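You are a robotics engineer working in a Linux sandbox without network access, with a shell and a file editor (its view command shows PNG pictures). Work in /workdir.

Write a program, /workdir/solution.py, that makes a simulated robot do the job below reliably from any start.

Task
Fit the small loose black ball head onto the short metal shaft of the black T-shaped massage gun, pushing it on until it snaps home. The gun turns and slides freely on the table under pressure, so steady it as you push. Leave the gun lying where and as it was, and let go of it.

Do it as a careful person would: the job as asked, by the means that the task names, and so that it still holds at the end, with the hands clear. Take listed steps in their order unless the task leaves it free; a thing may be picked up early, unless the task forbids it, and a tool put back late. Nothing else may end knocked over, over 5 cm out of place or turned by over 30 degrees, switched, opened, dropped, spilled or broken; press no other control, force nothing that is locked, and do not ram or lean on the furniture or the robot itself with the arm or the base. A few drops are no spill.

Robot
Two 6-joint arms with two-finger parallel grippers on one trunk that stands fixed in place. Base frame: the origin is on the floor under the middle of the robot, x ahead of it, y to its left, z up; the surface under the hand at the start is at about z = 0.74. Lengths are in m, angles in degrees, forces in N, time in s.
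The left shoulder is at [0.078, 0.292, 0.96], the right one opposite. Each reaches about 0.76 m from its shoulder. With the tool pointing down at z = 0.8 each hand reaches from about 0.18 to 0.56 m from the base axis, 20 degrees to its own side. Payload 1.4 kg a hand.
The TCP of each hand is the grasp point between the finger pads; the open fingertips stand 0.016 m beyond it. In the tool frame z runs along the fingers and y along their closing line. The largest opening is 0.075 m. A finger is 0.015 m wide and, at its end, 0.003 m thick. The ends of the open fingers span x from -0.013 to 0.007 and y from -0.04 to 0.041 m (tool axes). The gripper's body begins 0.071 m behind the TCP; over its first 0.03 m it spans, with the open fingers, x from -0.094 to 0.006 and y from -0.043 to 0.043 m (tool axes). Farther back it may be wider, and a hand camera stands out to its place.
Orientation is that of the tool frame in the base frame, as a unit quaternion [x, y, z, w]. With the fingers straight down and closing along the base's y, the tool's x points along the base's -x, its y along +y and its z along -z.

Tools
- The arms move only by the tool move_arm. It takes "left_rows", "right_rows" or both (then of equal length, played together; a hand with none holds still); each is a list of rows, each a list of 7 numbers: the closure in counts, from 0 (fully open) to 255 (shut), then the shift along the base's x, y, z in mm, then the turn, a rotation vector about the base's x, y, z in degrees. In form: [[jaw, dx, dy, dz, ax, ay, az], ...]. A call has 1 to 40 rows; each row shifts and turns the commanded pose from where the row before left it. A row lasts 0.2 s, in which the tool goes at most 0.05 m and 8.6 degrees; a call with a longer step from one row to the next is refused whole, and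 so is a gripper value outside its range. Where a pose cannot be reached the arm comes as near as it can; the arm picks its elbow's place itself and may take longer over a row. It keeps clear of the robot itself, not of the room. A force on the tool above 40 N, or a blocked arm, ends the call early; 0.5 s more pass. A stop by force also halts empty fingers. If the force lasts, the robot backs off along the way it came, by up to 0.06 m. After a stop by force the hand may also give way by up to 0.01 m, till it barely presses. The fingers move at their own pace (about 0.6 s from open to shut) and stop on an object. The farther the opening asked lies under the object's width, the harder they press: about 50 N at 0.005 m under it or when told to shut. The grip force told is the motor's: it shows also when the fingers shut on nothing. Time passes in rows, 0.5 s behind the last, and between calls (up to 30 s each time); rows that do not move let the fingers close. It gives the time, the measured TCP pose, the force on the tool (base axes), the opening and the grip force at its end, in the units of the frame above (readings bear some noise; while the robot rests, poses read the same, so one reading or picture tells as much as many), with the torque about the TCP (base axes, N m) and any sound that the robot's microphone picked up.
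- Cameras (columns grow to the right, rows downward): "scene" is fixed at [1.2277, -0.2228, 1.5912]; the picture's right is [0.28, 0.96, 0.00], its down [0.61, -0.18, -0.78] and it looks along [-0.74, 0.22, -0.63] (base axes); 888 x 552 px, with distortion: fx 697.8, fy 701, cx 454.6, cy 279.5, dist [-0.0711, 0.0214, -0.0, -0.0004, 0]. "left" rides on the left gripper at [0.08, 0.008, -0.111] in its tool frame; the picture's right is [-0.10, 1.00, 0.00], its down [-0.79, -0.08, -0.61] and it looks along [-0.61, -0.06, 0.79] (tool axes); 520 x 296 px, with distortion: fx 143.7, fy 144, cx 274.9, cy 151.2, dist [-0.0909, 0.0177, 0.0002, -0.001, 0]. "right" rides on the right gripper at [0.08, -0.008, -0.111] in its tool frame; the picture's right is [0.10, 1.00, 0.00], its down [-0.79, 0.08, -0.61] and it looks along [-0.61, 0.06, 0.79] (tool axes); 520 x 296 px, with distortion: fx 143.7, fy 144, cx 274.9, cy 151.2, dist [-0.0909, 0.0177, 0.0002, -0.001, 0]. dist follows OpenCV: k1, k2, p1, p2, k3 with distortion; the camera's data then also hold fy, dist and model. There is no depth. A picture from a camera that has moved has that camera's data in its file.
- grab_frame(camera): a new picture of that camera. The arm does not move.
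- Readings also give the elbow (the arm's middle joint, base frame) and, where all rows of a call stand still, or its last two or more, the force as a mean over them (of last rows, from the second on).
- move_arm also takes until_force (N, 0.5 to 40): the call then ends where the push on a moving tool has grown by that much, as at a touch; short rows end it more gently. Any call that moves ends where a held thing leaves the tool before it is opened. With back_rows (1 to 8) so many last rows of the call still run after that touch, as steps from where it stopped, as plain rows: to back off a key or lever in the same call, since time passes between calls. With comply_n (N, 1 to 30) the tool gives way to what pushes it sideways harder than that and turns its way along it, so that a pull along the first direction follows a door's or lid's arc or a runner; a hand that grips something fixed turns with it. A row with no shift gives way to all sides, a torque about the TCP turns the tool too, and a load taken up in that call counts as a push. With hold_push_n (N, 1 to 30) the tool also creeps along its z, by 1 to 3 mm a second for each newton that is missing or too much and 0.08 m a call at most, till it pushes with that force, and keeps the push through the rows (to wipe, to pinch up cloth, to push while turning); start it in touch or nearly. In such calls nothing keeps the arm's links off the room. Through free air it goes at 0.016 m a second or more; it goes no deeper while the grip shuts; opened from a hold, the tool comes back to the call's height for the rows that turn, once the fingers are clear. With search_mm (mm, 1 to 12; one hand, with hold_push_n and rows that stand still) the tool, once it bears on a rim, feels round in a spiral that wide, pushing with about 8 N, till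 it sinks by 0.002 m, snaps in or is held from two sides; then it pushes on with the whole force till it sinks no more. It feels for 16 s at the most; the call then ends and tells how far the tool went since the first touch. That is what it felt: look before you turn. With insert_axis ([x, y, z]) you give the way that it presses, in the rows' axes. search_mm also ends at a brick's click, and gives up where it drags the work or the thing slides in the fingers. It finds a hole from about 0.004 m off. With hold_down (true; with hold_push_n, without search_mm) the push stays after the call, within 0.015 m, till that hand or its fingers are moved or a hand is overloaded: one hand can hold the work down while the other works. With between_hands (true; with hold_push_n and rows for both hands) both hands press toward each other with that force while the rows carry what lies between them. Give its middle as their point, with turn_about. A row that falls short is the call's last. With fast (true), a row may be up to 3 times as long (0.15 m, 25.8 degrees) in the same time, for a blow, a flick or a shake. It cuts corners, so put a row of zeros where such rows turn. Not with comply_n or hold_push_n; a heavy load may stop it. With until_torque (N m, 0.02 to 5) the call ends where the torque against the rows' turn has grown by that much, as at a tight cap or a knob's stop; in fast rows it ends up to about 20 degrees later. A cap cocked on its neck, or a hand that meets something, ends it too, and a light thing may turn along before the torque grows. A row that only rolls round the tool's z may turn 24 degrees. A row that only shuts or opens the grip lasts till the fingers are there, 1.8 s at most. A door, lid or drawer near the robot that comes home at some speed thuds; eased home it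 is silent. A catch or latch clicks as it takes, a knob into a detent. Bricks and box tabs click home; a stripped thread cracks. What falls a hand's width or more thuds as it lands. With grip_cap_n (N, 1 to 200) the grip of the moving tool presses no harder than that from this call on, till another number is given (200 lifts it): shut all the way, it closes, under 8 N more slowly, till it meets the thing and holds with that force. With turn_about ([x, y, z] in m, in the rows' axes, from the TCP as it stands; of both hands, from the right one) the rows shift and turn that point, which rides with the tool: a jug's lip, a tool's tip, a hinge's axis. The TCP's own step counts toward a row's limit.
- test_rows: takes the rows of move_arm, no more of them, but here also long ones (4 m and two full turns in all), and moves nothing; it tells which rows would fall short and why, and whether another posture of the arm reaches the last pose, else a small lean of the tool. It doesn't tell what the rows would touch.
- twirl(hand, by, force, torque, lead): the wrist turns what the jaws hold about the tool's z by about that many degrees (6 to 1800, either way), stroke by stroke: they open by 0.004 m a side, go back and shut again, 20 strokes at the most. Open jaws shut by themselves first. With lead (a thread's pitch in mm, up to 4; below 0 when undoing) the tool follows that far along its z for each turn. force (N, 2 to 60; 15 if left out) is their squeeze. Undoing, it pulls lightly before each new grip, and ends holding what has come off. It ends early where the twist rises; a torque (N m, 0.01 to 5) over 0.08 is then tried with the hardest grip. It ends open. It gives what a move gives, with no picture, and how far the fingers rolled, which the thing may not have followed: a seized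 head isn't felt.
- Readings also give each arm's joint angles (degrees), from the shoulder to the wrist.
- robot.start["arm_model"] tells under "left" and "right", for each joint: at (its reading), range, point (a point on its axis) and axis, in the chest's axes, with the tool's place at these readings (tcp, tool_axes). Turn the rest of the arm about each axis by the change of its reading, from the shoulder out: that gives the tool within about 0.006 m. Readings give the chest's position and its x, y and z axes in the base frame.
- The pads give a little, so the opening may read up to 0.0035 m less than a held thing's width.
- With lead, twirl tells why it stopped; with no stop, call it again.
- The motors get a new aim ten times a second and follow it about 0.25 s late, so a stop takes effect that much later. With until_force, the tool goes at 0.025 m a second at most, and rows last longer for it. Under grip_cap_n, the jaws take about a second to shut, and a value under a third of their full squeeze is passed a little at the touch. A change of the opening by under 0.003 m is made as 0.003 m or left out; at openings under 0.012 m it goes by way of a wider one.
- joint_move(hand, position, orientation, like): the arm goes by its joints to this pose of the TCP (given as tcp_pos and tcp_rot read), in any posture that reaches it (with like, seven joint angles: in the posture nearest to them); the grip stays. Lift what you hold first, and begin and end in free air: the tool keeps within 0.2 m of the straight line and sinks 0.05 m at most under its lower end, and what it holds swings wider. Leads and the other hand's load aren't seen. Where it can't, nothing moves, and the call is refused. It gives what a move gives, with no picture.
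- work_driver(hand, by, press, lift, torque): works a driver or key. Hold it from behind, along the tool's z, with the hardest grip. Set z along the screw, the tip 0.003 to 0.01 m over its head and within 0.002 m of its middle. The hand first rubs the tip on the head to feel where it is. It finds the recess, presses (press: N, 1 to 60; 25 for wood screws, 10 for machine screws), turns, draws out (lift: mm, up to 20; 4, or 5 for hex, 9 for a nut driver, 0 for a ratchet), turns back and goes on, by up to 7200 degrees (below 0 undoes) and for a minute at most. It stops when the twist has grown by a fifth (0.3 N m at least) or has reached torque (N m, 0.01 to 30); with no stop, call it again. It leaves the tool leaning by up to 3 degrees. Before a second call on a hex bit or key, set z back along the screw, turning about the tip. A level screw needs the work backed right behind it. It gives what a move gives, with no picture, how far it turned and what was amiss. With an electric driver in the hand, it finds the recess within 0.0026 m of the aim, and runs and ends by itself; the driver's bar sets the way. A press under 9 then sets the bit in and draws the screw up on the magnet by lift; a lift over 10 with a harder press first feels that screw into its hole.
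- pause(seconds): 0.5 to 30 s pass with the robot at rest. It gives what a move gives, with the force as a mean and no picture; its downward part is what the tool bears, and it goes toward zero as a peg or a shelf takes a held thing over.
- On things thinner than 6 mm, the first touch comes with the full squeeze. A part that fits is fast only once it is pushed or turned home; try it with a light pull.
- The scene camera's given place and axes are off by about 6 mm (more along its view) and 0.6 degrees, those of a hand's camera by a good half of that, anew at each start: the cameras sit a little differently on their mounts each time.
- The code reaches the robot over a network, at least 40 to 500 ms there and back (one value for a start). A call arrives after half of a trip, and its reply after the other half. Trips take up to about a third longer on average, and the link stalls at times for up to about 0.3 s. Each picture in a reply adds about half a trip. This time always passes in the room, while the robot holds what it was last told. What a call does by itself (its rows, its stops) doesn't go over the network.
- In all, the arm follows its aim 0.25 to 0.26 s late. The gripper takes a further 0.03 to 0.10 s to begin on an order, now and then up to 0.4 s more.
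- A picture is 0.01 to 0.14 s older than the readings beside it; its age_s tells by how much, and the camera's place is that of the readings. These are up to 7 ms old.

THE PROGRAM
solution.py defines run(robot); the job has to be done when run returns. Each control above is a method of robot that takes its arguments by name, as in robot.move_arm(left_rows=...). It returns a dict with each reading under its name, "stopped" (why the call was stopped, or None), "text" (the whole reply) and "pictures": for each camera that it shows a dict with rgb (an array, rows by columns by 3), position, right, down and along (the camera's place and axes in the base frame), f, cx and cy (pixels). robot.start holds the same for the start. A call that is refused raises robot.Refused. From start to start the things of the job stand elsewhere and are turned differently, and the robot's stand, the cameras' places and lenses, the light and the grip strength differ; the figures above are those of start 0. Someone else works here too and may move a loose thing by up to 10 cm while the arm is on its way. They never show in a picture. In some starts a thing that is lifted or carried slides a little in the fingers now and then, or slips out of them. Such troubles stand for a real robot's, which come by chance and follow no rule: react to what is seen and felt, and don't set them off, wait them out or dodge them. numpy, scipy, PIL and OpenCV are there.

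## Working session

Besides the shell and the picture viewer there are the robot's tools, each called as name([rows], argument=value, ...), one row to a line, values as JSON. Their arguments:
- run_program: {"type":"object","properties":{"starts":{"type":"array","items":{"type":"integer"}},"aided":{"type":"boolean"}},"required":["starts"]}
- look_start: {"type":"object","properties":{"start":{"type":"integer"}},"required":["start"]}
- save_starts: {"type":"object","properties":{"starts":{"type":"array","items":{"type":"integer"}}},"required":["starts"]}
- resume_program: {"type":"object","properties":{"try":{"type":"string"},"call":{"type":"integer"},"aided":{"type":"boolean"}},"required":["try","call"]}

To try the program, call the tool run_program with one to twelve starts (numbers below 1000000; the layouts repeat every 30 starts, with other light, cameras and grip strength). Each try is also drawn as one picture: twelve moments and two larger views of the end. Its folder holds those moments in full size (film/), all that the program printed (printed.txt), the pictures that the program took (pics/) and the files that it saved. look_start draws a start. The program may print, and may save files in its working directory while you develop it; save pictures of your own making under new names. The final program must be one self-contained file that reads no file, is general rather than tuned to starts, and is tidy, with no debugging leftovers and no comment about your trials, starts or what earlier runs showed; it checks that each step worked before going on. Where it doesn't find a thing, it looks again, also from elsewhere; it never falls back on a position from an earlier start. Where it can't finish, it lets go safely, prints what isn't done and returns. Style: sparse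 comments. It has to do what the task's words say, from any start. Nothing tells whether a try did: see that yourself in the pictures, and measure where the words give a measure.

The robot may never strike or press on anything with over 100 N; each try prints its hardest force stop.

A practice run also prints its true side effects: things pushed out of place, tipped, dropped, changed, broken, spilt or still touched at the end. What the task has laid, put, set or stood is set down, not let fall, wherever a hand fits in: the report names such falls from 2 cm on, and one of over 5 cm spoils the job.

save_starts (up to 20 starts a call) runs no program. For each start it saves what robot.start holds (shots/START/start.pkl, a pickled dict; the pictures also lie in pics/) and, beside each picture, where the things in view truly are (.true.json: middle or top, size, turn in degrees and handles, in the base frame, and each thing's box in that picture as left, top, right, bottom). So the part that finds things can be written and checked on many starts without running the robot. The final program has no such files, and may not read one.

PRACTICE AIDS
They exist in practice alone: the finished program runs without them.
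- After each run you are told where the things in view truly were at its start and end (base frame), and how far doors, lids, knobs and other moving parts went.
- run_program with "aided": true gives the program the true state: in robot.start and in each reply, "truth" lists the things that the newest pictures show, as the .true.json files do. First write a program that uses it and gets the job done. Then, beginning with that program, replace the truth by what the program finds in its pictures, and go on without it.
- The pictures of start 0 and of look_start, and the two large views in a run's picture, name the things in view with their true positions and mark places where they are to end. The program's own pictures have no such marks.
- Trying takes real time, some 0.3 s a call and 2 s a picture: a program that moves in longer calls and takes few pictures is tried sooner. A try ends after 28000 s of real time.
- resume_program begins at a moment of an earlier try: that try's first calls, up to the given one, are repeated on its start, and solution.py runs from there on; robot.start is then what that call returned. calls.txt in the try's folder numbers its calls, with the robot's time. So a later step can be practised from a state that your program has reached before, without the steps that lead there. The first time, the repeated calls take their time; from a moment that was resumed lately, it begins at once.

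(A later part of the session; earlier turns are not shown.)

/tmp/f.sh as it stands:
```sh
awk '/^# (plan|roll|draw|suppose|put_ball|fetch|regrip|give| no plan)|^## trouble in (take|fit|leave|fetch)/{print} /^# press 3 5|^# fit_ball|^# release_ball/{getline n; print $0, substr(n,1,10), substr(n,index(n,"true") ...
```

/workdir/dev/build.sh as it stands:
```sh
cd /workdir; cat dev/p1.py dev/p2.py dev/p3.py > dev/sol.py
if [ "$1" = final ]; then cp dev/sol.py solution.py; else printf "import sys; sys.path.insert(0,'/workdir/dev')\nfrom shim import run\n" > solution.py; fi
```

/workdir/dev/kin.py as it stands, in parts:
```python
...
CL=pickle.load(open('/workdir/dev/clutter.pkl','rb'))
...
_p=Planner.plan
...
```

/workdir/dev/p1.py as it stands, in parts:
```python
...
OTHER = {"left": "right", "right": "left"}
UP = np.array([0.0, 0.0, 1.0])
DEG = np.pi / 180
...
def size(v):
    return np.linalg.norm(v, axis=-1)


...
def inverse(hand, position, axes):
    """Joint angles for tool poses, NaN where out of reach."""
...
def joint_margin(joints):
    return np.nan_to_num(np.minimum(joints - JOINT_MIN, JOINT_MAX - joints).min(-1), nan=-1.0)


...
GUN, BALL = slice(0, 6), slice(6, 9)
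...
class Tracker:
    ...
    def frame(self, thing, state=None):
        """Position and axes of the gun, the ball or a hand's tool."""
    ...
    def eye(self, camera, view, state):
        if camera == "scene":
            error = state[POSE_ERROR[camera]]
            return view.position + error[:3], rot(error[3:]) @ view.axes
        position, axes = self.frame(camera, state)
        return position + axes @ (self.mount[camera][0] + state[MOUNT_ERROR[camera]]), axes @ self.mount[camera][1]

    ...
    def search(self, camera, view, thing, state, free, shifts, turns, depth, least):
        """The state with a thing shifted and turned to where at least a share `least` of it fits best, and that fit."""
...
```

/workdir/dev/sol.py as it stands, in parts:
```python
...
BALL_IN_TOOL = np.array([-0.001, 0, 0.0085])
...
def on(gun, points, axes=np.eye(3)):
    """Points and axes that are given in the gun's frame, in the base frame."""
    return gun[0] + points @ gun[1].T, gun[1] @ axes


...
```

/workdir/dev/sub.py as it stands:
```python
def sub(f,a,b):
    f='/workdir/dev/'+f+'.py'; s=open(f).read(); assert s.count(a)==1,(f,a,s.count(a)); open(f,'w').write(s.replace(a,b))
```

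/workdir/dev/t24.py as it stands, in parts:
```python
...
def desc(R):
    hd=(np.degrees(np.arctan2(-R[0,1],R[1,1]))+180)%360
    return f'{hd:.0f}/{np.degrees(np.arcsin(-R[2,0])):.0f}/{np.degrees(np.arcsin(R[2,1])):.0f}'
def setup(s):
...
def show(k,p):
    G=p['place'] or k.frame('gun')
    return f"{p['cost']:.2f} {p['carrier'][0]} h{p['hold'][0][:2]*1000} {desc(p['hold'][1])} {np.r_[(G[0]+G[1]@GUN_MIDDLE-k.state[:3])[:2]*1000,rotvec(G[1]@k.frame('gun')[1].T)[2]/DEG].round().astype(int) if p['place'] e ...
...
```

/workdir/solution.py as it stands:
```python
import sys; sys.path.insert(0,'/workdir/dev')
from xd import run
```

```bash
cd /workdir; for s in 135 163 138 160; do echo == $s; bash /tmp/f.sh 065_start$s | cut -c1-130 | grep -v 'fetch_ball$\|put_ball'; done
```

```text
== 135
# plan 0.40 carrier right hold [-60.8 -42.5] 89/-5/8 pick 110/-25/0  0.3s
# release_ball    33  48. true[ 74.2 -81.1  -7. ] t25 
# roll [ 1.6 -0.1  0.2] believed tilt 28 true 25
# plan 1.35 carrier right hold [-60.8 -43. ] 89/-10/8 pick 310/-2/1  0.8s
# plan 0.40 carrier right hold [-60.8 -42.5] 89/-5/8 pick 110/-28/-2  0.1s
# fit_ball    78 107. true[55.9 -6.1 44. ] t2 
   92 116.5  !!', {'heard': 'snap'})
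# release_ball    96 119. true[28.3 -0.2  0. ] t1 
== 163
# plan 2.42 carrier right hold [-95.5  -0. ] 180/25/0 pick 90/-30/0 slide[  0   0  20] 2.7s
# release_ball    33  51. true[150.7  83.4  -7. ] t25 
# roll [ 3.3 -0.5  0.1] believed tilt 36 true 25
# plan 3.13 carrier right hold [-95.5  -0. ] 180/25/0 pick 307/6/-0 slide[  0   0  20] 2.0s
# plan 2.09 carrier right hold [-95.5  -0. ] 180/25/0 pick 111/-29/-1 slide[  0   0  20] 0.2s
# fit_ball    73 101. true[53.6 -4.5 50. ] t13 
# press 3 5   110 137. true[27.6 -1.1  3. ] t11 
# regrip_ball
  143 165.9  !!', {'heard': 'snap'})
# release_ball   145 170. true[ 28.5   0.    0. ] t1 
== 138
# plan 2.71 carrier left hold [-60.8 -38.2] 95/40/6 pick 30/-30/0 slide[-125  -23   60] 2.0s
## trouble in fetch_ball the left hand could not get where it had to be
## trouble in take_both the left hand could not get where it had to be
# plan 3.73 carrier left hold [-60.8 -53.8] 96/45/6 pick 20/-30/0 slide[-128  -18   60] 1.4s
# release_ball    52  90. true[-62.4 115.6  -6. ] t22 
# roll [-0.3 -2.5 -1.2] believed tilt 21 true 22
# plan 3.44 carrier left hold [-60.8 -53.8] 96/45/6 pick 31/-9/-2 slide[-128  -19   60] 1.3s
# plan 2.25 carrier left hold [-61.7 -38.3] 100/40/12 pick 10/-29/1 slide[  0   0 -20] 0.3s
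# fit_ball    98 170. true[44.2 -9.3 47. ] t6 
# press 3 5   133 216. true[27.3  0.7 -1. ] t4 
# regrip_ball
  161 253.5  !!', {'heard': 'snap'})
# release_ball   163 258. true[27.3  0.7 -2. ] t1 
== 160
# plan 2.34 carrier left hold [-96.   -0.8] 184/30/7 pick 230/-30/0 slide[  0   0  80] 1.8s
# release_ball    31  48. true[-140.6 -274.5   -7. ] t28 
# roll [ 1.9 -0.4  0. ] believed tilt 29 true 27
# plan 2.42 carrier left hold [-96.   -0.8] 184/30/7 pick 230/-1/-1 slide[  0   0  80] 0.8s
# plan 2.34 carrier left hold [-96.   -0.8] 184/30/7 pick 230/-29/-0 slide[  0   0  80] 0.1s
# fit_ball    78 112. true[52.3 -1.4 55. ] t9 
# press 3 5   103 138. true[ 28.4   0.7   2. ] t9 
# regrip_ball
  138 171.3  !!', {'heard': 'snap'})
# release_ball   140 174. true[28.4 -0.3  0. ] t1 
```

```bash
cd /workdir; grep -B22 -m1 'trouble in' runs/065_start138/log.txt | cut -c1-260; grep '!!' runs/065_start138/log.txt | cut -c1-10,95-330
```

```text
L   0 scene ss c1 g81/100 b100/100 est[-116.3  106.3   -8.1] true[-117.6  106.6   -6. ] tilt0/1 dg[-6.3  0.8 -0. ]0.4 db[-5.8  1.8  0. ]
L   0 left  ss c17 g29/32 b100/100 l62/62 est[-116.   107.1   -8.8] true[-117.6  106.6   -6. ] tilt0/1 dg[ 4.4 -2.7  0.2]0.1 db[ 3.2 -1.9 -0. ]
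L   0 right ss c5 g33/34 b100/100 r73/73 est[-116.3  106.5   -8.2] true[-117.6  106.6   -6. ] tilt0/1 dg[ 8.2 -2.5  0. ]0.2 db[ 8.1 -1.7  0. ]
# survey
    1   6.5 move l6 p[  360.5   300.5  1031.5] F[ 2.4 -1.5  1. ] g74.9 true[-117.6  106.6   -6. ] t0 
    2   9.2 move r8 p[ 358.9 -299.6 1027.9] F[ 4.2  1.2  2.4] g74.9 true[-117.6  106.6   -6. ] t0 
L   3 left  ss c5 g93/100 b100/100 l84/100 est[-116.4  106.5   -8.1] true[-117.6  106.6   -6. ] tilt0/1 dg[11.9 -3.9 -0.1]0.1 db[11.5 -3.   0. ]
L   4 right ss c3 g99/100 b100/100 r64/100 est[-116.8  106.4   -7.9] true[-117.6  106.6   -6. ] tilt0/1 dg[11.2 -2.9 -0.1]-0.1 db[10.5 -2.2  0. ]
L   5 scene ss c0 g80/100 b100/100 est[-116.6  106.3   -7.9] true[-117.6  106.6   -6. ] tilt0/1 dg[11.1 -2.8 -0.1]-0.0 db[10.6 -1.9  0. ]
# take_both
# fetch_ball
# locate gun
L   6 scene ss c0 g80/100 b100/100 est[-116.5  106.3   -7.9] true[-117.6  106.6   -6. ] tilt0/1 dg[11.  -2.7 -0.2]0.0 db[10.6 -1.8  0. ]
# locate ball
L   7 scene ss c0 g81/100 b100/100 est[-116.5  106.3   -7.9] true[-117.6  106.6   -6. ] tilt0/1 dg[11.  -2.7 -0.2]0.0 db[10.6 -1.7  0. ]
# plan 2.71 carrier left hold [-60.8 -38.2] 95/40/6 pick 30/-30/0 slide[-125  -23   60] 2.0s
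# close_in left ball [-1.   0.   8.5] [ 2.   0.7  1.6]
    8  22.2 move l24 p[477.7 -63.2 828.6] F[-3.4  5.7  1.7] g74.9 true[-117.6  106.6   -6. ] t0 
L   9 left  ss c7 g63/78 b100/100 l100/100 est[-116.7  106.2   -7.7] true[-117.6  106.6   -6. ] tilt0/1 dg[13.5 -6.6 -0.3]0.1 db[13.4 -5.7  0.1]
   10  25.2 move l5 p[478.9 -58.6 809. ] F[ 1.4 -2.  -1.1] g74.9 true[-117.6  106.6   -6. ] t0 
   11  27.1 move l5 p[479.7 -61.2 823.2] F[-0.6  2.  -1.4] g74.9 true[-117.6  106.6   -6. ] t0 
L  12 left  ss c18 g67/83 b100/100 l100/100 est[-117.1  106.2   -7.6] true[-117.6  106.6   -6. ] tilt0/1 dg[14.5 -7.8 -0.3]-0.0 db[14.4 -7.2  0.1]
## trouble in close_in the left hand could not get where it had to be
  161 253. F[ 2.5 -3.5 10.9] g36.7 true[28.3  0.4 -2. ] t1 ('!!', {'heard': 'snap'})
```

```bash
cd /workdir/dev; python - <<'E'
from sub import sub
sub('p3','if 0.002 < size(way) < 0.035:','if 0.0045 < size(way) < 0.035:')
E
cat p1.py p2.py p3.py > sol.py; cat > t28.py <<'E'
import kin,sol
from kin import *
from t24 import show
np.set_printoptions(precision=0,suppress=True,linewidth=250)
for l in range(30):
    k,P=setup(l)
    if l in CL: P.clutter.distances=CL[l][0]; del P.clutter.distance
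    b=k.state[BALL]; p=kin._p(P,(b,np.eye(3))); c=p['carrier']; g=k.frame('gun')
    J=[inverse(c,b-p['pick']@BALL_IN_TOOL+z*UP,p['pick']) for z in (0,.06)]+[inverse(OTHER[c],*on(G,*p['hold'])) for G in (g,p['place'] or g)]
    J=np.array(J); print(l,show(k,p),'pick',desc(p['pick']),'elbow',J[:,2]/DEG,'margin',joint_margin(J)/DEG)
E
python t28.py > /tmp/a.txt; cat /tmp/a.txt
```

```text
0 2.01 r h[-60. -42.] 90/-0/0 [-24 -54 140] pick 310/-30/0 elbow [72. 71. 53. 72.] margin [29. 29. 32. 22.]
1 1.33 r h[-97.   1.] 174/45/-6  pick 110/-15/0 elbow [ 98.  95. 114. 114.] margin [30. 30. 35. 35.]
2 2.84 l h[-61. -74.] 265/40/-6 [ 0  0 40] pick 230/-30/0 elbow [66. 64. 76. 29.] margin [39. 31. 59. 17.]
3 1.98 r h[-95.  -0.] 180/20/0 [-72 -14   0] pick 100/-30/0 elbow [89. 88. 39. 70.] margin [28. 28. 27. 49.]
4 3.14 r h[-60. -73.] 270/35/0  pick 330/-30/0 elbow [ 97.  96. 117. 117.] margin [24. 24. 32. 32.]
5 0.24 l h[-61. -43.] 89/-5/8  pick 240/-30/0 elbow [33. 30. 53. 53.] margin [21. 18. 40. 40.]
6 1.43 r h[-96.   0.] 0/-30/0  pick 100/-30/0 elbow [70. 68. 64. 64.] margin [22. 22. 36. 36.]
7 1.35 r h[-61. -61.] 86/-30/7  pick 290/10/0 elbow [73. 69. 81. 81.] margin [43. 35. 40. 40.]
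8 3.04 r h[-61. -74.] 265/40/-6 [-82 -41  20] pick 100/-30/0 elbow [ 87.  86.  85. 105.] margin [20. 20. 64. 44.]
9 1.71 r h[-96.  -1.] 4/-30/-7  pick 100/-30/0 elbow [87. 86. 41. 41.] margin [20. 20. 29. 29.]
10 2.82 r h[-95.  -0.] 180/20/0 [  0   0 -80] pick 100/-30/0 elbow [102. 101. 126. 111.] margin [17. 17. 23. 38.]
11 0.75 l h[-96.   1.] 176/30/-7  pick 240/-30/0 elbow [48. 46. 64. 64.] margin [27. 27. 52. 52.]
12 0.84 r h[-60. -42.] 90/-0/0  pick 320/-30/0 elbow [80. 78. 90. 90.] margin [28. 28. 19. 19.]
13 3.48 r h[-60. -73.] 270/25/0 [  60 -103  -60] pick 320/-30/0 elbow [102. 100. 129.  87.] margin [30. 30. 20. 56.]
14 0.89 r h[-96.   1.] 175/35/-7  pick 100/-25/0 elbow [ 87.  85. 117. 117.] margin [18. 18. 32. 32.]
15 1.17 r h[-61. -43.] 89/-5/8  pick 100/-30/0 elbow [102. 101. 119. 119.] margin [17. 17. 22. 22.]
16 0.71 l h[-61. -39.] 94/30/7  pick 230/-30/0 elbow [56. 54. 41. 41.] margin [35. 29. 29. 29.]
17 2.44 r h[-61. -45.] 86/-30/7 [ 35 -55 -60] pick 100/-25/0 elbow [ 69.  67.  81. 114.] margin [21. 21. 36. 13.]
18 2.51 l h[-61. -38.] 95/40/6 [-131   -4   60] pick 30/-30/0 elbow [33. 30. 40. 52.] margin [21. 18. 28. 40.]
19 1.67 r h[-60. -43.] 90/-5/0 [-17 -33  20] pick 320/-30/0 elbow [69. 67. 55. 69.] margin [23. 23. 32. 29.]
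20 1.67 l h[-61. -61.] 86/-30/7  pick 140/25/0 elbow [33. 25. 64. 64.] margin [21. 13. 42. 42.]
21 1.72 r h[-96.   0.] 0/-30/0  pick 90/-30/0 elbow [98. 97. 88. 88.] margin [16. 16. 31. 31.]
22 1.85 r h[-96.   1.] 177/25/-7 [ -29 -149    0] pick 100/-30/0 elbow [87. 86. 61. 64.] margin [20. 20. 30. 42.]
23 1.30 l h[-61. -40.] 92/15/8 [  0   0 -40] pick 240/-30/0 elbow [48. 46. 41. 53.] margin [27. 27. 29. 41.]
24 2.42 r h[-96.   1.] 177/25/-7 [   2 -170  -80] pick 100/-30/0 elbow [ 87.  86. 120.  65.] margin [20. 20. 29. 44.]
25 1.97 l h[-61. -41.] 91/5/8 [  0   0 -60] pick 240/-20/0 elbow [30. 25. 57. 75.] margin [18. 13. 37. 52.]
26 2.10 l h[-96.   1.] 175/35/-7 [-13 -16  80] pick 240/-25/0 elbow [32. 28. 52. 89.] margin [20. 16. 40. 57.]
27 3.26 r h[-60. -74.] 270/45/0 [-170 -161   20] pick 120/-5/0 elbow [64. 60. 95. 94.] margin [26. 26. 54. 34.]
28 2.43 r h[-95.  -1.] 183/20/8 [-63 -58 -20] pick 90/-30/0 elbow [98. 97. 75. 80.] margin [16. 16. 62. 52.]
29 2.12 r h[-96.   1.] 175/35/-7 [ -46 -100  -60] pick 110/-25/0 elbow [ 78.  76. 113.  81.] margin [30. 30. 36. 45.]
```

```bash
cd /workdir; bash dev/build.sh
```

```text
(no output)
```

run_program(starts=[139,140,142,143,144,145,146,147,148,149,150,193], aided=true)

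```text
start 139: the program ran to its end; ended at 96 s after 85 calls; force stops 0; side effects: none; picture: runs/066_start139/film.png
truly, at the start (base frame, m): massage gun middle [0.443, 0.149, 0.76], turned 139.0 degrees; ball head middle [0.47, -0.06, 0.755], turned -90.0 degrees; flat side panel middle [0.715, 0.269, 0.74], its own corners [[0.609, 0.327, 0.74], [0.607, 0.215, 0.74], [0.822, 0.211, 0.74], [0.824, 0.323, 0.74]], 100% lying open
truly, at the end (base frame, m): massage gun middle [0.505, 0.236, 0.76], turned 140.0 degrees; ball head middle [0.418, 0.248, 0.761], turned -107.0 degrees; flat side panel middle [0.715, 0.269, 0.74], its own corners [[0.609, 0.327, 0.74], [0.607, 0.215, 0.74], [0.822, 0.211, 0.74], [0.824, 0.323, 0.74]], 100% lying open; flat side panel middle [0.776, 0.261, 0.741], its own corners [[0.672, 0.323, 0.741], [0.665, 0.212, 0.741], [0.88, 0.198, 0.74], [0.887, 0.31, 0.74]], 100% lying open; mate cup middle [0.658, -0.217, 0.788], turned -90.0 degrees; panel sleeve middle [0.666, 0.556, 0.951], turned -164.0 degrees; phone middle [0.747, -0.07, 0.79], turned -130.0 degrees; vacuum flask middle [0.658, -0.315, 0.857], turned -70.0 degrees; loose steel tube middle [0.829, 0.053, 0.745], turned -90.0 degrees
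truly, parts that move: carton lid turns from 0 (shut) to 170 (open) degrees: -0 at the start, -0 to -0 on the way, -0 at the end

start 140: the program ran to its end; ended at 121 s after 104 calls; force stops 0; side effects: none; picture: runs/066_start140/film.png
truly, at the start (base frame, m): massage gun middle [0.404, 0.072, 0.76], turned 46.0 degrees; ball head middle [0.47, -0.11, 0.755], turned -90.0 degrees; mate cup middle [0.658, -0.267, 0.788], turned -90.0 degrees; flask cup middle [0.658, -0.365, 0.972], turned -70.0 degrees; vacuum flask middle [0.658, -0.365, 0.857], turned -70.0 degrees; phone middle [0.747, -0.12, 0.79], turned -130.0 degrees
truly, at the end (base frame, m): massage gun middle [0.35, 0.031, 0.76], turned 44.0 degrees; ball head middle [0.371, 0.117, 0.761], turned -30.0 degrees; flat side panel middle [0.715, 0.219, 0.74], its own corners [[0.609, 0.277, 0.74], [0.607, 0.165, 0.74], [0.822, 0.161, 0.74], [0.824, 0.273, 0.74]], 100% lying open; flat side panel middle [0.776, 0.211, 0.741], its own corners [[0.672, 0.273, 0.741], [0.665, 0.162, 0.741], [0.88, 0.148, 0.74], [0.887, 0.26, 0.74]], 100% lying open; inner tier side panel middle [0.666, 0.506, 0.85], its own corners [[0.65, 0.56, 0.758], [0.682, 0.452, 0.758], [0.682, 0.452, 0.942], [0.65, 0.56, 0.942]], 5% lying open
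truly, parts that move: carton lid turns from 0 (shut) to 170 (open) degrees: -0 at the start, -0 to -0 on the way, -0 at the end

start 142: the program ran to its end; ended at 72 s after 62 calls; force stops 0; side effects: none; picture: runs/066_start142/film.png
truly, at the start (base frame, m): massage gun middle [0.448, 0.161, 0.76], turned -89.0 degrees; ball head middle [0.42, -0.06, 0.755], turned -90.0 degrees; flat side panel middle [0.665, 0.269, 0.74], its own corners [[0.559, 0.327, 0.74], [0.557, 0.215, 0.74], [0.772, 0.211, 0.74], [0.774, 0.323, 0.74]], 100% lying open; mate cup middle [0.608, -0.217, 0.788], turned -90.0 degrees; flask cup middle [0.608, -0.315, 0.972], turned -70.0 degrees; inner tier steel tube middle [0.617, 0.552, 0.951], turned -164.0 degrees; panel sleeve middle [0.616, 0.556, 0.951], turned -164.0 degrees; vacuum flask middle [0.608, -0.315, 0.857], turned -70.0 degrees; flat side panel middle [0.726, 0.261, 0.741], its own corners [[0.622, 0.323, 0.741], [0.615, 0.212, 0.741], [0.83, 0.198, 0.74], [0.837, 0.31, 0.74]], 100% lying open; inner tier side panel middle [0.616, 0.556, 0.85], its own corners [[0.6, 0.61, 0.758], [0.632, 0.502, 0.758], [0.632, 0.502, 0.942], [0.6, 0.61, 0.942]], 5% lying open
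truly, at the end (base frame, m): massage gun middle [0.447, 0.161, 0.76], turned -90.0 degrees; ball head middle [0.494, 0.086, 0.761], turned -84.0 degrees; phone middle [0.697, -0.07, 0.79], turned -130.0 degrees; mate cup middle [0.608, -0.217, 0.788], turned -90.0 degrees; flat side panel middle [0.665, 0.269, 0.74], its own corners [[0.559, 0.327, 0.74], [0.557, 0.215, 0.74], [0.772, 0.211, 0.74], [0.774, 0.323, 0.74]], 100% lying open; loose steel tube middle [0.779, 0.053, 0.745], turned -90.0 degrees; loose steel tube middle [0.791, 0.028, 0.745], turned -92.0 degrees; carton lid middle [0.783, -0.138, 0.795], turned to -0.0 degrees (shut 0.0, open 170.0); green carton middle [0.783, -0.138, 0.767], turned -130.0 degrees; loose steel tube middle [0.82, 0.04, 0.745], turned -92.0 degrees; flat side panel middle [0.726, 0.261, 0.741], its own corners [[0.622, 0.323, 0.741], [0.615, 0.212, 0.741], [0.83, 0.198, 0.74], [0.837, 0.31, 0.74]], 100% lying open; loose steel tube middle [0.825, 0.008, 0.745], turned -92.0 degrees; vacuum flask middle [0.608, -0.315, 0.857], turned -70.0 degrees; inner tier side panel middle [0.616, 0.556, 0.85], its own corners [[0.6, 0.61, 0.758], [0.632, 0.502, 0.758], [0.632, 0.502, 0.942], [0.6, 0.61, 0.942]], 5% lying open; inner tier steel tube middle [0.617, 0.552, 0.951], turned -164.0 degrees; inner tier steel tube middle [0.617, 0.552, 0.748], turned -164.0 degrees
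truly, parts that move: carton lid turns from 0 (shut) to 170 (open) degrees: -0 at the start, -0 to -0 on the way, -0 at the end

start 143: the program ran to its end; ended at 91 s after 77 calls; force stops 0; side effects: none; picture: runs/066_start143/film.png
truly, at the start (base frame, m): massage gun middle [0.342, 0.153, 0.76], turned 135.0 degrees; ball head middle [0.42, -0.06, 0.755], turned -90.0 degrees; flat side panel middle [0.665, 0.269, 0.74], its own corners [[0.558, 0.327, 0.74], [0.557, 0.215, 0.74], [0.771, 0.211, 0.74], [0.773, 0.323, 0.74]], 100% lying open; mate cup middle [0.608, -0.217, 0.788], turned -90.0 degrees; flask cup middle [0.608, -0.315, 0.972], turned -70.0 degrees; panel sleeve middle [0.616, 0.556, 0.951], turned -164.0 degrees
truly, at the end (base frame, m): massage gun middle [0.346, 0.151, 0.76], turned 135.0 degrees; ball head middle [0.26, 0.17, 0.761], turned -15.0 degrees; flat side panel middle [0.665, 0.269, 0.74], its own corners [[0.558, 0.327, 0.74], [0.557, 0.215, 0.74], [0.771, 0.211, 0.74], [0.773, 0.323, 0.74]], 100% lying open; inner tier side panel middle [0.616, 0.556, 0.85], its own corners [[0.6, 0.61, 0.758], [0.632, 0.502, 0.758], [0.632, 0.502, 0.942], [0.6, 0.61, 0.942]], 5% lying open; inner tier steel tube middle [0.617, 0.552, 0.748], turned -164.0 degrees; panel sleeve middle [0.616, 0.556, 0.748], turned -164.0 degrees; flat side panel middle [0.726, 0.261, 0.741], its own corners [[0.622, 0.323, 0.741], [0.615, 0.212, 0.741], [0.83, 0.199, 0.74], [0.837, 0.31, 0.74]], 100% lying open; phone middle [0.697, -0.07, 0.79], turned -130.0 degrees; mate cup middle [0.608, -0.217, 0.788], turned -90.0 degrees
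truly, parts that move: carton lid turns from 0 (shut) to 170 (open) degrees: -0 at the start, -0 to -0 on the way, -0 at the end

start 144: the program ran to its end; ended at 91 s after 75 calls; force stops 0; side effects: none; picture: runs/066_start144/film.png
truly, at the start (base frame, m): massage gun middle [0.464, 0.203, 0.76], turned -7.0 degrees; ball head middle [0.42, -0.06, 0.755], turned -90.0 degrees; mate cup middle [0.608, -0.217, 0.788], turned -90.0 degrees; panel sleeve middle [0.616, 0.556, 0.951], turned -164.0 degrees
truly, at the end (base frame, m): massage gun middle [0.46, 0.203, 0.76], turned -7.0 degrees; ball head middle [0.54, 0.241, 0.761], turned -32.0 degrees; phone middle [0.697, -0.07, 0.79], turned -130.0 degrees; mate cup middle [0.608, -0.217, 0.788], turned -90.0 degrees; flat side panel middle [0.665, 0.269, 0.74], its own corners [[0.559, 0.327, 0.74], [0.557, 0.215, 0.74], [0.772, 0.211, 0.74], [0.774, 0.323, 0.74]], 100% lying open; vacuum flask middle [0.608, -0.315, 0.857], turned -70.0 degrees; flask cup middle [0.608, -0.315, 0.972], turned -70.0 degrees; carton lid middle [0.783, -0.138, 0.795], turned to -0.0 degrees (shut 0.0, open 170.0); loose steel tube middle [0.779, 0.053, 0.745], turned -90.0 degrees; loose steel tube middle [0.791, 0.028, 0.745], turned -92.0 degrees; green carton middle [0.783, -0.138, 0.767], turned -130.0 degrees; panel sleeve middle [0.616, 0.556, 0.951], turned -164.0 degrees; inner tier side panel middle [0.616, 0.556, 0.85], its own corners [[0.6, 0.61, 0.758], [0.632, 0.502, 0.758], [0.632, 0.502, 0.942], [0.6, 0.61, 0.942]], 5% lying open; flat side panel middle [0.726, 0.261, 0.741], its own corners [[0.622, 0.323, 0.741], [0.615, 0.212, 0.741], [0.83, 0.198, 0.74], [0.837, 0.31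, 0.74]], 100% lying open; loose steel tube middle [0.825, 0.008, 0.745], turned -92.0 degrees; loose steel tube middle [0.82, 0.04, 0.745], turned -92.0 degrees
truly, parts that move: carton lid turns from 0 (shut) to 170 (open) degrees: -0 at the start, -0 to -0 on the way, -0 at the end

start 145: the program ran to its end; ended at 85 s after 70 calls; force stops 0; side effects: none; picture: runs/066_start145/film.png
truly, at the start (base frame, m): massage gun middle [0.348, 0.03, 0.76], turned 143.0 degrees; ball head middle [0.42, -0.11, 0.755], turned -90.0 degrees; mate cup middle [0.608, -0.267, 0.788], turned -90.0 degrees; flask cup middle [0.608, -0.365, 0.972], turned -70.0 degrees; vacuum flask middle [0.608, -0.365, 0.857], turned -70.0 degrees; phone middle [0.697, -0.12, 0.79], turned -130.0 degrees; pen middle [0.6, -0.46, 0.745], turned -30.0 degrees; carton lid middle [0.783, -0.188, 0.795], turned to -0.0 degrees (shut 0.0, open 170.0); flat side panel middle [0.665, 0.219, 0.74], its own corners [[0.559, 0.277, 0.74], [0.557, 0.165, 0.74], [0.772, 0.161, 0.74], [0.774, 0.273, 0.74]], 100% lying open
truly, at the end (base frame, m): massage gun middle [0.35, 0.029, 0.76], turned 141.0 degrees; ball head middle [0.263, 0.039, 0.761], turned -15.0 degrees; flat side panel middle [0.665, 0.219, 0.74], its own corners [[0.559, 0.277, 0.74], [0.557, 0.165, 0.74], [0.772, 0.161, 0.74], [0.774, 0.273, 0.74]], 100% lying open; phone middle [0.697, -0.12, 0.79], turned -130.0 degrees; mate cup middle [0.608, -0.267, 0.788], turned -90.0 degrees; flat side panel middle [0.726, 0.211, 0.741], its own corners [[0.622, 0.273, 0.741], [0.615, 0.162, 0.741], [0.83, 0.148, 0.74], [0.837, 0.26, 0.74]], 100% lying open
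truly, parts that move: carton lid turns from 0 (shut) to 170 (open) degrees: -0 at the start, -0 to -0 on the way, -0 at the end

start 146: the program ran to its end; ended at 139 s after 93 calls; force stops 0; side effects: none; picture: runs/066_start146/film.png
truly, at the start (base frame, m): massage gun middle [0.496, 0.076, 0.76], turned 10.0 degrees; ball head middle [0.42, -0.11, 0.755], turned -90.0 degrees; mate cup middle [0.608, -0.267, 0.788], turned -90.0 degrees; flask cup middle [0.608, -0.365, 0.972], turned -70.0 degrees; phone middle [0.697, -0.12, 0.79], turned -130.0 degrees; vacuum flask middle [0.608, -0.365, 0.857], turned -70.0 degrees
truly, at the end (base frame, m): massage gun middle [0.497, 0.074, 0.76], turned 9.0 degrees; ball head middle [0.562, 0.132, 0.761], turned -141.0 degrees; flat side panel middle [0.665, 0.219, 0.74], its own corners [[0.558, 0.277, 0.74], [0.557, 0.165, 0.74], [0.771, 0.161, 0.74], [0.773, 0.273, 0.74]], 100% lying open; inner tier side panel middle [0.616, 0.506, 0.85], its own corners [[0.6, 0.56, 0.758], [0.632, 0.452, 0.758], [0.632, 0.452, 0.942], [0.6, 0.56, 0.942]], 5% lying open; inner tier steel tube middle [0.617, 0.502, 0.748], turned -164.0 degrees; panel sleeve middle [0.616, 0.506, 0.748], turned -164.0 degrees; panel sleeve middle [0.616, 0.506, 0.951], turned -164.0 degrees; flat side panel middle [0.726, 0.211, 0.741], its own corners [[0.622, 0.273, 0.741], [0.615, 0.162, 0.741], [0.83, 0.149, 0.74], [0.837, 0.26, 0.74]], 100% lying open; phone middle [0.697, -0.12, 0.79], turned -130.0 degrees; loose steel tube middle [0.779, 0.004, 0.745], turned -90.0 degrees; loose steel tube middle [0.791, -0.022, 0.745], turned -92.0 degrees; middle tier side panel middle [0.568, 0.671, 0.85],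 its own corners [[0.552, 0.725, 0.758], [0.584, 0.617, 0.758], [0.584, 0.617, 0.942], [0.552, 0.725, 0.942]], 6% lying open; loose steel tube middle [0.82, -0.01, 0.745], turned -92.0 degrees; mate cup middle [0.608, -0.267, 0.788], turned -90.0 degrees; panel sleeve middle [0.568, 0.671, 0.748], turned -164.0 degrees; loose steel tube middle [0.825, -0.042, 0.745], turned -92.0 degrees
truly, parts that move: carton lid turns from 0 (shut) to 170 (open) degrees: -0 at the start, -0 to -0 on the way, -0 at the end

start 147: the program ran to its end; ended at 91 s after 80 calls; force stops 0; side effects: none; picture: runs/066_start147/film.png
truly, at the start (base frame, m): massage gun middle [0.591, 0.172, 0.76], turned -85.0 degrees; ball head middle [0.42, -0.01, 0.755], turned -90.0 degrees; mate cup middle [0.608, -0.167, 0.788], turned -90.0 degrees; flask cup middle [0.608, -0.265, 0.972], turned -70.0 degrees; vacuum flask middle [0.608, -0.265, 0.857], turned -70.0 degrees; flat side panel middle [0.665, 0.319, 0.74], its own corners [[0.559, 0.377, 0.74], [0.557, 0.265, 0.74], [0.772, 0.261, 0.74], [0.774, 0.373, 0.74]], 100% lying open
truly, at the end (base frame, m): massage gun middle [0.592, 0.175, 0.76], turned -85.0 degrees; ball head middle [0.645, 0.105, 0.761], turned 16.0 degrees; flat side panel middle [0.665, 0.319, 0.74], its own corners [[0.559, 0.377, 0.74], [0.557, 0.265, 0.74], [0.772, 0.261, 0.74], [0.774, 0.373, 0.74]], 100% lying open; flat side panel middle [0.726, 0.311, 0.741], its own corners [[0.622, 0.373, 0.741], [0.615, 0.262, 0.741], [0.83, 0.248, 0.74], [0.837, 0.36, 0.74]], 100% lying open; phone middle [0.697, -0.02, 0.79], turned -130.0 degrees; loose steel tube middle [0.779, 0.103, 0.745], turned -90.0 degrees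; loose steel tube middle [0.791, 0.078, 0.745], turned -92.0 degrees; loose steel tube middle [0.82, 0.09, 0.745], turned -92.0 degrees; mate cup middle [0.608, -0.167, 0.788], turned -90.0 degrees; loose steel tube middle [0.825, 0.058, 0.745], turned -92.0 degrees; carton lid middle [0.783, -0.088, 0.795], turned to -0.0 degrees (shut 0.0, open 170.0); vacuum flask middle [0.608, -0.265, 0.857], turned -70.0 degrees; green carton middle [0.783, -0.088, 0.767], turned -130.0 degrees; flask cup middle [0.608, -0.265, 0.972], turned -70.0 degrees; inner tier steel tube middle [0.617, 0.602, 0.951], turned -164.0 degrees; inner tier side panel middle [0.616, 0.606, 0.85], its own corners [[0.6, 0.66, 0.758], [0.632, 0.552, 0.758], [0.632, 0.552, 0.942], [0.6, 0.66, 0.942]], 5% lying open
truly, parts that move: carton lid turns from 0 (shut) to 170 (open) degrees: -0 at the start, -0 to -0 on the way, -0 at the end

start 148: the program ran to its end; ended at 74 s after 69 calls; force stops 0; side effects: none; picture: runs/066_start148/film.png
truly, at the start (base frame, m): massage gun middle [0.49, 0.068, 0.76], turned -77.0 degrees; ball head middle [0.42, -0.11, 0.755], turned -90.0 degrees; flat side panel middle [0.665, 0.219, 0.74], its own corners [[0.559, 0.277, 0.74], [0.557, 0.165, 0.74], [0.772, 0.161, 0.74], [0.774, 0.273, 0.74]], 100% lying open; flat side panel middle [0.726, 0.211, 0.741], its own corners [[0.622, 0.273, 0.741], [0.615, 0.162, 0.741], [0.83, 0.148, 0.74], [0.837, 0.26, 0.74]], 100% lying open; inner tier steel tube middle [0.617, 0.502, 0.951], turned -164.0 degrees; panel sleeve middle [0.616, 0.506, 0.951], turned -164.0 degrees; inner tier side panel middle [0.616, 0.506, 0.85], its own corners [[0.6, 0.56, 0.758], [0.632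, 0.452, 0.758], [0.632, 0.452, 0.942], [0.6, 0.56, 0.942]], 5% lying open; mate cup middle [0.608, -0.267, 0.788], turned -90.0 degrees; flask cup middle [0.608, -0.365, 0.972], turned -70.0 degrees
truly, at the end (base frame, m): massage gun middle [0.49, 0.068, 0.76], turned -77.0 degrees; ball head middle [0.553, 0.006, 0.761], turned -93.0 degrees; flat side panel middle [0.665, 0.219, 0.74], its own corners [[0.559, 0.277, 0.74], [0.557, 0.165, 0.74], [0.772, 0.161, 0.74], [0.774, 0.273, 0.74]], 100% lying open; phone middle [0.697, -0.12, 0.79], turned -130.0 degrees; mate cup middle [0.608, -0.267, 0.788], turned -90.0 degrees; flat side panel middle [0.726, 0.211, 0.741], its own corners [[0.622, 0.273, 0.741], [0.615, 0.162, 0.741], [0.83, 0.148, 0.74], [0.837, 0.26, 0.74]], 100% lying open; vacuum flask middle [0.608, -0.365, 0.857], turned -70.0 degrees; loose steel tube middle [0.779, 0.003, 0.745], turned -90.0 degrees; loose steel tube middle [0.791, -0.022, 0.745], turned -92.0 degrees; carton lid middle [0.783, -0.188, 0.795], turned to -0.0 degrees (shut 0.0, open 170.0); green carton middle [0.783, -0.188, 0.767], turned -130.0 degrees; flask cup middle [0.608, -0.365, 0.972], turned -70.0 degrees; loose steel tube middle [0.82, -0.01, 0.745], turned -92.0 degrees; loose steel tube middle [0.825, -0.042, 0.745], turned -92.0 degrees; black case middle [0.745, -0.366, 0.767], turned -130.0 degrees; rack shelf middle [0.836, 0.476, 0.85], turned -164.0 degrees
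truly, parts that move: carton lid turns from 0 (shut) to 170 (open) degrees: -0 at the start, -0 to -0 on the way, -0 at the end

start 149: the program ran to its end; ended at 94 s after 87 calls; force stops 0; side effects: none; picture: runs/066_start149/film.png
truly, at the start (base frame, m): massage gun middle [0.508, 0.127, 0.76], turned -18.0 degrees; ball head middle [0.42, -0.06, 0.755], turned -90.0 degrees; flat side panel middle [0.665, 0.269, 0.74], its own corners [[0.559, 0.327, 0.74], [0.557, 0.215, 0.74], [0.772, 0.211, 0.74], [0.774, 0.323, 0.74]], 100% lying open; mate cup middle [0.608, -0.217, 0.788], turned -90.0 degrees; flask cup middle [0.608, -0.315, 0.972], turned -70.0 degrees; flat side panel middle [0.726, 0.261, 0.741], its own corners [[0.622, 0.323, 0.741], [0.615, 0.212, 0.741], [0.83, 0.198, 0.74], [0.837, 0.31, 0.74]], 100% lying open; vacuum flask middle [0.608, -0.315, 0.857], turned -70.0 degrees
truly, at the end (base frame, m): massage gun middle [0.508, 0.128, 0.76], turned -19.0 degrees; mate cup middle [0.608, -0.217, 0.788], turned -90.0 degrees; ball head middle [0.593, 0.149, 0.761], turned -11.0 degrees; vacuum flask middle [0.608, -0.315, 0.857], turned -70.0 degrees; phone middle [0.697, -0.07, 0.79], turned -130.0 degrees; flat side panel middle [0.665, 0.269, 0.74], its own corners [[0.559, 0.327, 0.74], [0.557, 0.215, 0.74], [0.772, 0.211, 0.74], [0.774, 0.323, 0.74]], 100% lying open; flask cup middle [0.608, -0.315, 0.972], turned -70.0 degrees; pen middle [0.6, -0.41, 0.745], turned -30.0 degrees; flat side panel middle [0.726, 0.261, 0.741], its own corners [[0.622, 0.323, 0.741], [0.615, 0.212, 0.741], [0.83, 0.198, 0.74], [0.837, 0.31, 0.74]], 100% lying open; carton lid middle [0.783, -0.138, 0.795],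 turned to -0.0 degrees (shut 0.0, open 170.0); green carton middle [0.783, -0.138, 0.767], turned -130.0 degrees; black case middle [0.745, -0.316, 0.767], turned -130.0 degrees; loose steel tube middle [0.791, 0.028, 0.745], turned -92.0 degrees; loose steel tube middle [0.779, 0.053, 0.745], turned -90.0 degrees; inner tier side panel middle [0.616, 0.556, 0.85], its own corners [[0.6, 0.61, 0.758], [0.632, 0.502, 0.758], [0.632, 0.502, 0.942], [0.6, 0.61, 0.942]], 5% lying open; inner tier steel tube middle [0.617, 0.552, 0.748], turned -164.0 degrees
truly, parts that move: carton lid turns from 0 (shut) to 170 (open) degrees: -0 at the start, -0 to -0 on the way, -0 at the end

start 150: the program ran to its end; ended at 93 s after 76 calls; force stops 0; side effects: none; picture: runs/066_start150/film.png
truly, at the start (base frame, m): massage gun middle [0.517, 0.164, 0.76], turned 27.0 degrees; ball head middle [0.47, -0.11, 0.755], turned -90.0 degrees; mate cup middle [0.658, -0.267, 0.788], turned -90.0 degrees; flat side panel middle [0.715, 0.219, 0.74], its own corners [[0.608, 0.277, 0.74], [0.607, 0.165, 0.74], [0.821, 0.161, 0.74], [0.823, 0.273, 0.74]], 100% lying open; flask cup middle [0.658, -0.365, 0.972], turned -70.0 degrees; inner tier steel tube middle [0.667, 0.502, 0.951], turned -164.0 degrees; panel sleeve middle [0.666, 0.506, 0.951], turned -164.0 degrees; vacuum flask middle [0.658, -0.365, 0.857], turned -70.0 degrees
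truly, at the end (base frame, m): massage gun middle [0.518, 0.166, 0.76], turned 26.0 degrees; ball head middle [0.564, 0.24, 0.761], turned 14.0 degrees; mate cup middle [0.658, -0.267, 0.788], turned -90.0 degrees; phone middle [0.747, -0.12, 0.79], turned -130.0 degrees; flat side panel middle [0.715, 0.219, 0.74], its own corners [[0.608, 0.277, 0.74], [0.607, 0.165, 0.74], [0.821, 0.161, 0.74], [0.823, 0.273, 0.74]], 100% lying open; vacuum flask middle [0.658, -0.365, 0.857], turned -70.0 degrees; carton lid middle [0.833, -0.188, 0.795], turned to -0.0 degrees (shut 0.0, open 170.0); green carton middle [0.833, -0.188, 0.767], turned -129.0 degrees; loose steel tube middle [0.829, 0.004, 0.745], turned -90.0 degrees; loose steel tube middle [0.841, -0.022, 0.745], turned -92.0 degrees; flat side panel middle [0.776, 0.211, 0.741], its own corners [[0.672, 0.273, 0.741], [0.665, 0.162, 0.741], [0.88, 0.149, 0.74], [0.887, 0.26, 0.74]], 100% lying open; loose steel tube middle [0.875, -0.042, 0.745], turned -92.0 degrees; loose steel tube middle [0.87, -0.01, 0.745], turned -92.0 degrees; inner tier side panel middle [0.666, 0.506, 0.85], its own corners [[0.65, 0.56, 0.758], [0.682, 0.452, 0.758], [0.682, 0.452, 0.942], [0.65, 0.56, 0.942]], 5% lying open; black case middle [0.795, -0.366, 0.767], turned -130.0 degrees; panel sleeve middle [0.666, 0.506, 0.748], turned -164.0 degrees
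truly, parts that move: carton lid turns from 0 (shut) to 170 (open) degrees: -0 at the start, -0 to -0 on the way, -0 at the end

start 193: the program ran to its end; ended at 132 s after 123 calls; force stops 0; side effects: none; picture: runs/066_start193/film.png
truly, at the start (base frame, m): massage gun middle [0.343, 0.124, 0.76], turned -116.0 degrees; ball head middle [0.37, -0.11, 0.755], turned -90.0 degrees; inner tier steel tube middle [0.567, 0.502, 0.951], turned -164.0 degrees; panel sleeve middle [0.566, 0.506, 0.951], turned -164.0 degrees; flat side panel middle [0.615, 0.219, 0.74], its own corners [[0.509, 0.277, 0.74], [0.507, 0.165, 0.74], [0.722, 0.161, 0.74], [0.724, 0.273, 0.74]], 100% lying open; inner tier side panel middle [0.566, 0.506, 0.85], its own corners [[0.55, 0.56, 0.758], [0.582, 0.452, 0.758], [0.582, 0.452, 0.942], [0.55, 0.56, 0.942]], 5% lying open; flask cup middle [0.558, -0.365, 0.972], turned -70.0 degrees; mate cup middle [0.558, -0.267, 0.788], turned -90.0 degrees; flat side panel middle [0.676, 0.211, 0.741], its own corners [[0.572, 0.273, 0.741], [0.565, 0.162, 0.741], [0.78, 0.148, 0.74], [0.787, 0.26, 0.74]], 100% lying open; vacuum flask middle [0.558, -0.365, 0.857], turned -70.0 degrees; panel sleeve middle [0.566, 0.506, 0.748], turned -164.0 degrees
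truly, at the end (base frame, m): massage gun middle [0.343, 0.125, 0.76], turned -116.0 degrees; ball head middle [0.353, 0.038, 0.761], turned -118.0 degrees; flat side panel middle [0.615, 0.219, 0.74], its own corners [[0.509, 0.277, 0.74], [0.507, 0.165, 0.74], [0.722, 0.161, 0.74], [0.724, 0.273, 0.74]], 100% lying open; phone middle [0.647, -0.12, 0.79], turned -130.0 degrees; mate cup middle [0.558, -0.267, 0.788], turned -90.0 degrees; flat side panel middle [0.676, 0.211, 0.741], its own corners [[0.572, 0.273, 0.741], [0.565, 0.162, 0.741], [0.78, 0.148, 0.74], [0.787, 0.26, 0.74]], 100% lying open; loose steel tube middle [0.729, 0.003, 0.745], turned -90.0 degrees; loose steel tube middle [0.741, -0.022, 0.745], turned -92.0 degrees; vacuum flask middle [0.558, -0.365, 0.857], turned -70.0 degrees; carton lid middle [0.733, -0.188, 0.795], turned to -0.0 degrees (shut 0.0, open 170.0); green carton middle [0.733, -0.188, 0.767], turned -130.0 degrees; loose steel tube middle [0.77, -0.01, 0.745], turned -92.0 degrees; loose steel tube middle [0.775, -0.042, 0.745], turned -92.0 degrees; flask cup middle [0.558, -0.365, 0.972], turned -70.0 degrees; black case middle [0.695, -0.366, 0.767], turned -130.0 degrees; instruction leaflet middle [0.796, -0.286, 0.794], its own corners [[0.831, -0.159, 0.804], [0.678, -0.344, 0.806], [0.763, -0.413, 0.8], [0.913, -0.228, 0.779]], 100% lying open
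truly, parts that move: carton lid turns from 0 (shut) to 170 (open) degrees: -0 at the start, -0 to -0 on the way, -0 at the end
```

```bash
cd /workdir; for d in runs/066_*; do echo "== $(basename $d) $(cat $d/printed.txt | head -2)"; bash /tmp/f.sh $(basename $d) | cut -c1-125 | grep -v 'fetch_ball$\|put_ball\|^# release'; done; python - <<'E'
import re,numpy as np
for s in (139,140):
    t=open(f'/workdir/runs/066_start{s}/log.txt').read(); G=np.array(eval(re.search(r'^GUNS (.*)$',t,re.M)[1])); d=np.diff(G,axis=0)
    print(s,[(int(G[i+1,0]),(d[i,1:3]*1000).round().tolist(),d[i,3]) for i in range(len(d)) if np.hypot(*d[i,1:3])>.01])
E
```

```text
== 066_start139 
# plan 1.54 carrier right hold [-60. -42.] 90/-0/0 pick 320/-30/0 slide[  0   0  40] 1.1s
# plan 1.64 carrier right hold [-60.8 -42.5] 89/-5/8 pick 319/-28/-2 slide[  0   0  40] 0.5s
# plan 1.88 carrier right hold [-60. -42.] 90/-0/0 pick 319/-28/-2 slide[-29 -76  40] 0.4s
# fit_ball    53  68. true[ 48.  10.  40.] t4 
   64  77.5  !!', {'heard': 'snap'})
== 066_start140 
# plan 1.73 carrier left hold [-60.8 -61. ] 86/-30/7 pick 140/25/0  2.2s
# plan 1.37 carrier left hold [-60.8 -61. ] 86/-30/7 pick 140/25/0  1.7s
# plan 1.66 carrier left hold [-60.8 -45. ] 86/-30/7 pick 140/25/0  1.7s
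# fit_ball    75  99. true[ 57.6   2.3  50. ] t0 
   86 107.7  !!', {'heard': 'snap'})
== 066_start142 
# plan 1.26 carrier right hold [-96.   0.] 0/-30/0 pick 100/-30/0  0.2s
# plan 1.02 carrier right hold [-96.   0.] 0/-30/0 pick 100/-28/1  0.0s
# fit_ball    36  48. true[58. -4. 46.] t2 
   47  58.6  !!', {'heard': 'snap'})
== 066_start143 
# plan 1.39 carrier left hold [-60.8 -40.5] 92/15/8 pick 240/-30/0 slide[ 43 -44 -40] 1.1s
# plan 1.38 carrier left hold [-60.8 -40.5] 92/15/8 pick 240/-29/-1 slide[ 44 -44 -40] 0.2s
# fit_ball    44  63. true[59. -6. 44.] t4 
   55  72.7  !!', {'heard': 'snap'})
== 066_start144 
# plan 2.33 carrier right hold [-96.8   0.8] 175/40/-6 pick 110/-20/0 slide[ -28 -162  -60] 1.0s
# plan 2.49 carrier right hold [-97.2   0.8] 174/45/-6 pick 111/-18/1 slide[ -29 -162  -60] 0.8s
# fit_ball    43  60. true[ 56.3   1.9  49. ] t2 
   54  70.3  !!', {'heard': 'snap'})
== 066_start145 
# plan 1.23 carrier left hold [-60. -42.] 90/-0/0 pick 240/-30/0 slide[  0   0 -60] 1.0s
# plan 1.25 carrier left hold [-60.8 -41.5] 91/5/8 pick 240/-29/-0 slide[  0   0 -60] 0.4s
# fit_ball    39  57. true[ 61.2   7.5  51. ] t10 
   52  69.4  !!', {'heard': 'snap'})
== 066_start146 
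# plan 1.99 carrier left hold [-96.4   0.8] 175/35/-7 pick 240/-30/0 slide[-28 -17  60] 1.1s
# plan 1.99 carrier left hold [-96.4   0.8] 175/35/-7 pick 240/-29/-0 slide[-56 -34  60] 0.2s
# fit_ball    62 105. true[52.8 -6.  52. ] t2 
   72 115.3  !!', {'heard': 'snap'})
== 066_start147 
# plan 3.68 carrier right hold [-59.2 -73.4] 275/35/7 pick 330/-30/0 slide[ -88  -65 -100] 0.5s
# plan 3.49 carrier right hold [-59.2 -73.4] 275/35/7 pick 330/-28/-1 slide[ -87  -65 -100] 0.2s
# fit_ball    45  60. true[ 45.9   4.2  48. ] t4 
   56  69.5  !!', {'heard': 'snap'})
== 066_start148 
# plan 1.40 carrier right hold [-96.4  -0. ] 180/35/0 pick 100/-25/0  0.1s
# plan 1.32 carrier right hold [-96.4  -0. ] 180/35/0 pick 101/-23/2  0.1s
# fit_ball    42  52. true[58.  -5.3 48. ] t4 
   54  62.5  !!', {'heard': 'snap'})
== 066_start149 
# plan 2.34 carrier right hold [-95.5   0.8] 177/25/-7 pick 100/-30/0 slide[-70 -90 -80] 1.9s
# plan 2.37 carrier right hold [-96.    0.8] 176/30/-7 pick 101/-27/1 slide[-69 -90 -80] 0.4s
# fit_ball    51  64. true[60.9 -2.7 47. ] t1 
   66  76.5  !!', {'heard': 'snap'})
== 066_start150 
# plan 2.25 carrier right hold [-95.5   0.8] 177/25/-7 pick 100/-30/0 slide[ -72 -117 -100] 1.8s
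# plan 2.27 carrier right hold [-96.    0.8] 176/30/-7 pick 101/-28/1 slide[ -73 -117 -100] 0.3s
# fit_ball    41  59. true[54.6 -6.6 46. ] t6 
   52  69.3  !!', {'heard': 'snap'})
== 066_start193 
# plan 1.77 carrier right hold [-95.5   0.8] 177/25/-7 pick 100/-30/0 slide[  0   0  40] 1.4s
# plan 1.87 carrier right hold [-96.  -0.] 180/30/0 pick 100/-28/1 slide[  0   0  40] 0.2s
# fit_ball    47  62. true[56.8 -6.1 50. ] t1 
# press 3 5    75  89. true[28.4 -0.6  2. ] t2 
# regrip_ball
  104 114.1  !!', {'heard': 'snap'})
139 [(35, [37.0, 53.0], np.float64(1.0)), (37, [14.0, 20.0], np.float64(0.0)), (50, [-45.0, -87.0], np.float64(40.0)), (73, [50.0, 89.0], np.float64(-40.0)), (76, [6.0, 12.0], np.float64(0.0))]
140 [(54, [-53.0, -40.0], np.float64(-2.0))]
```

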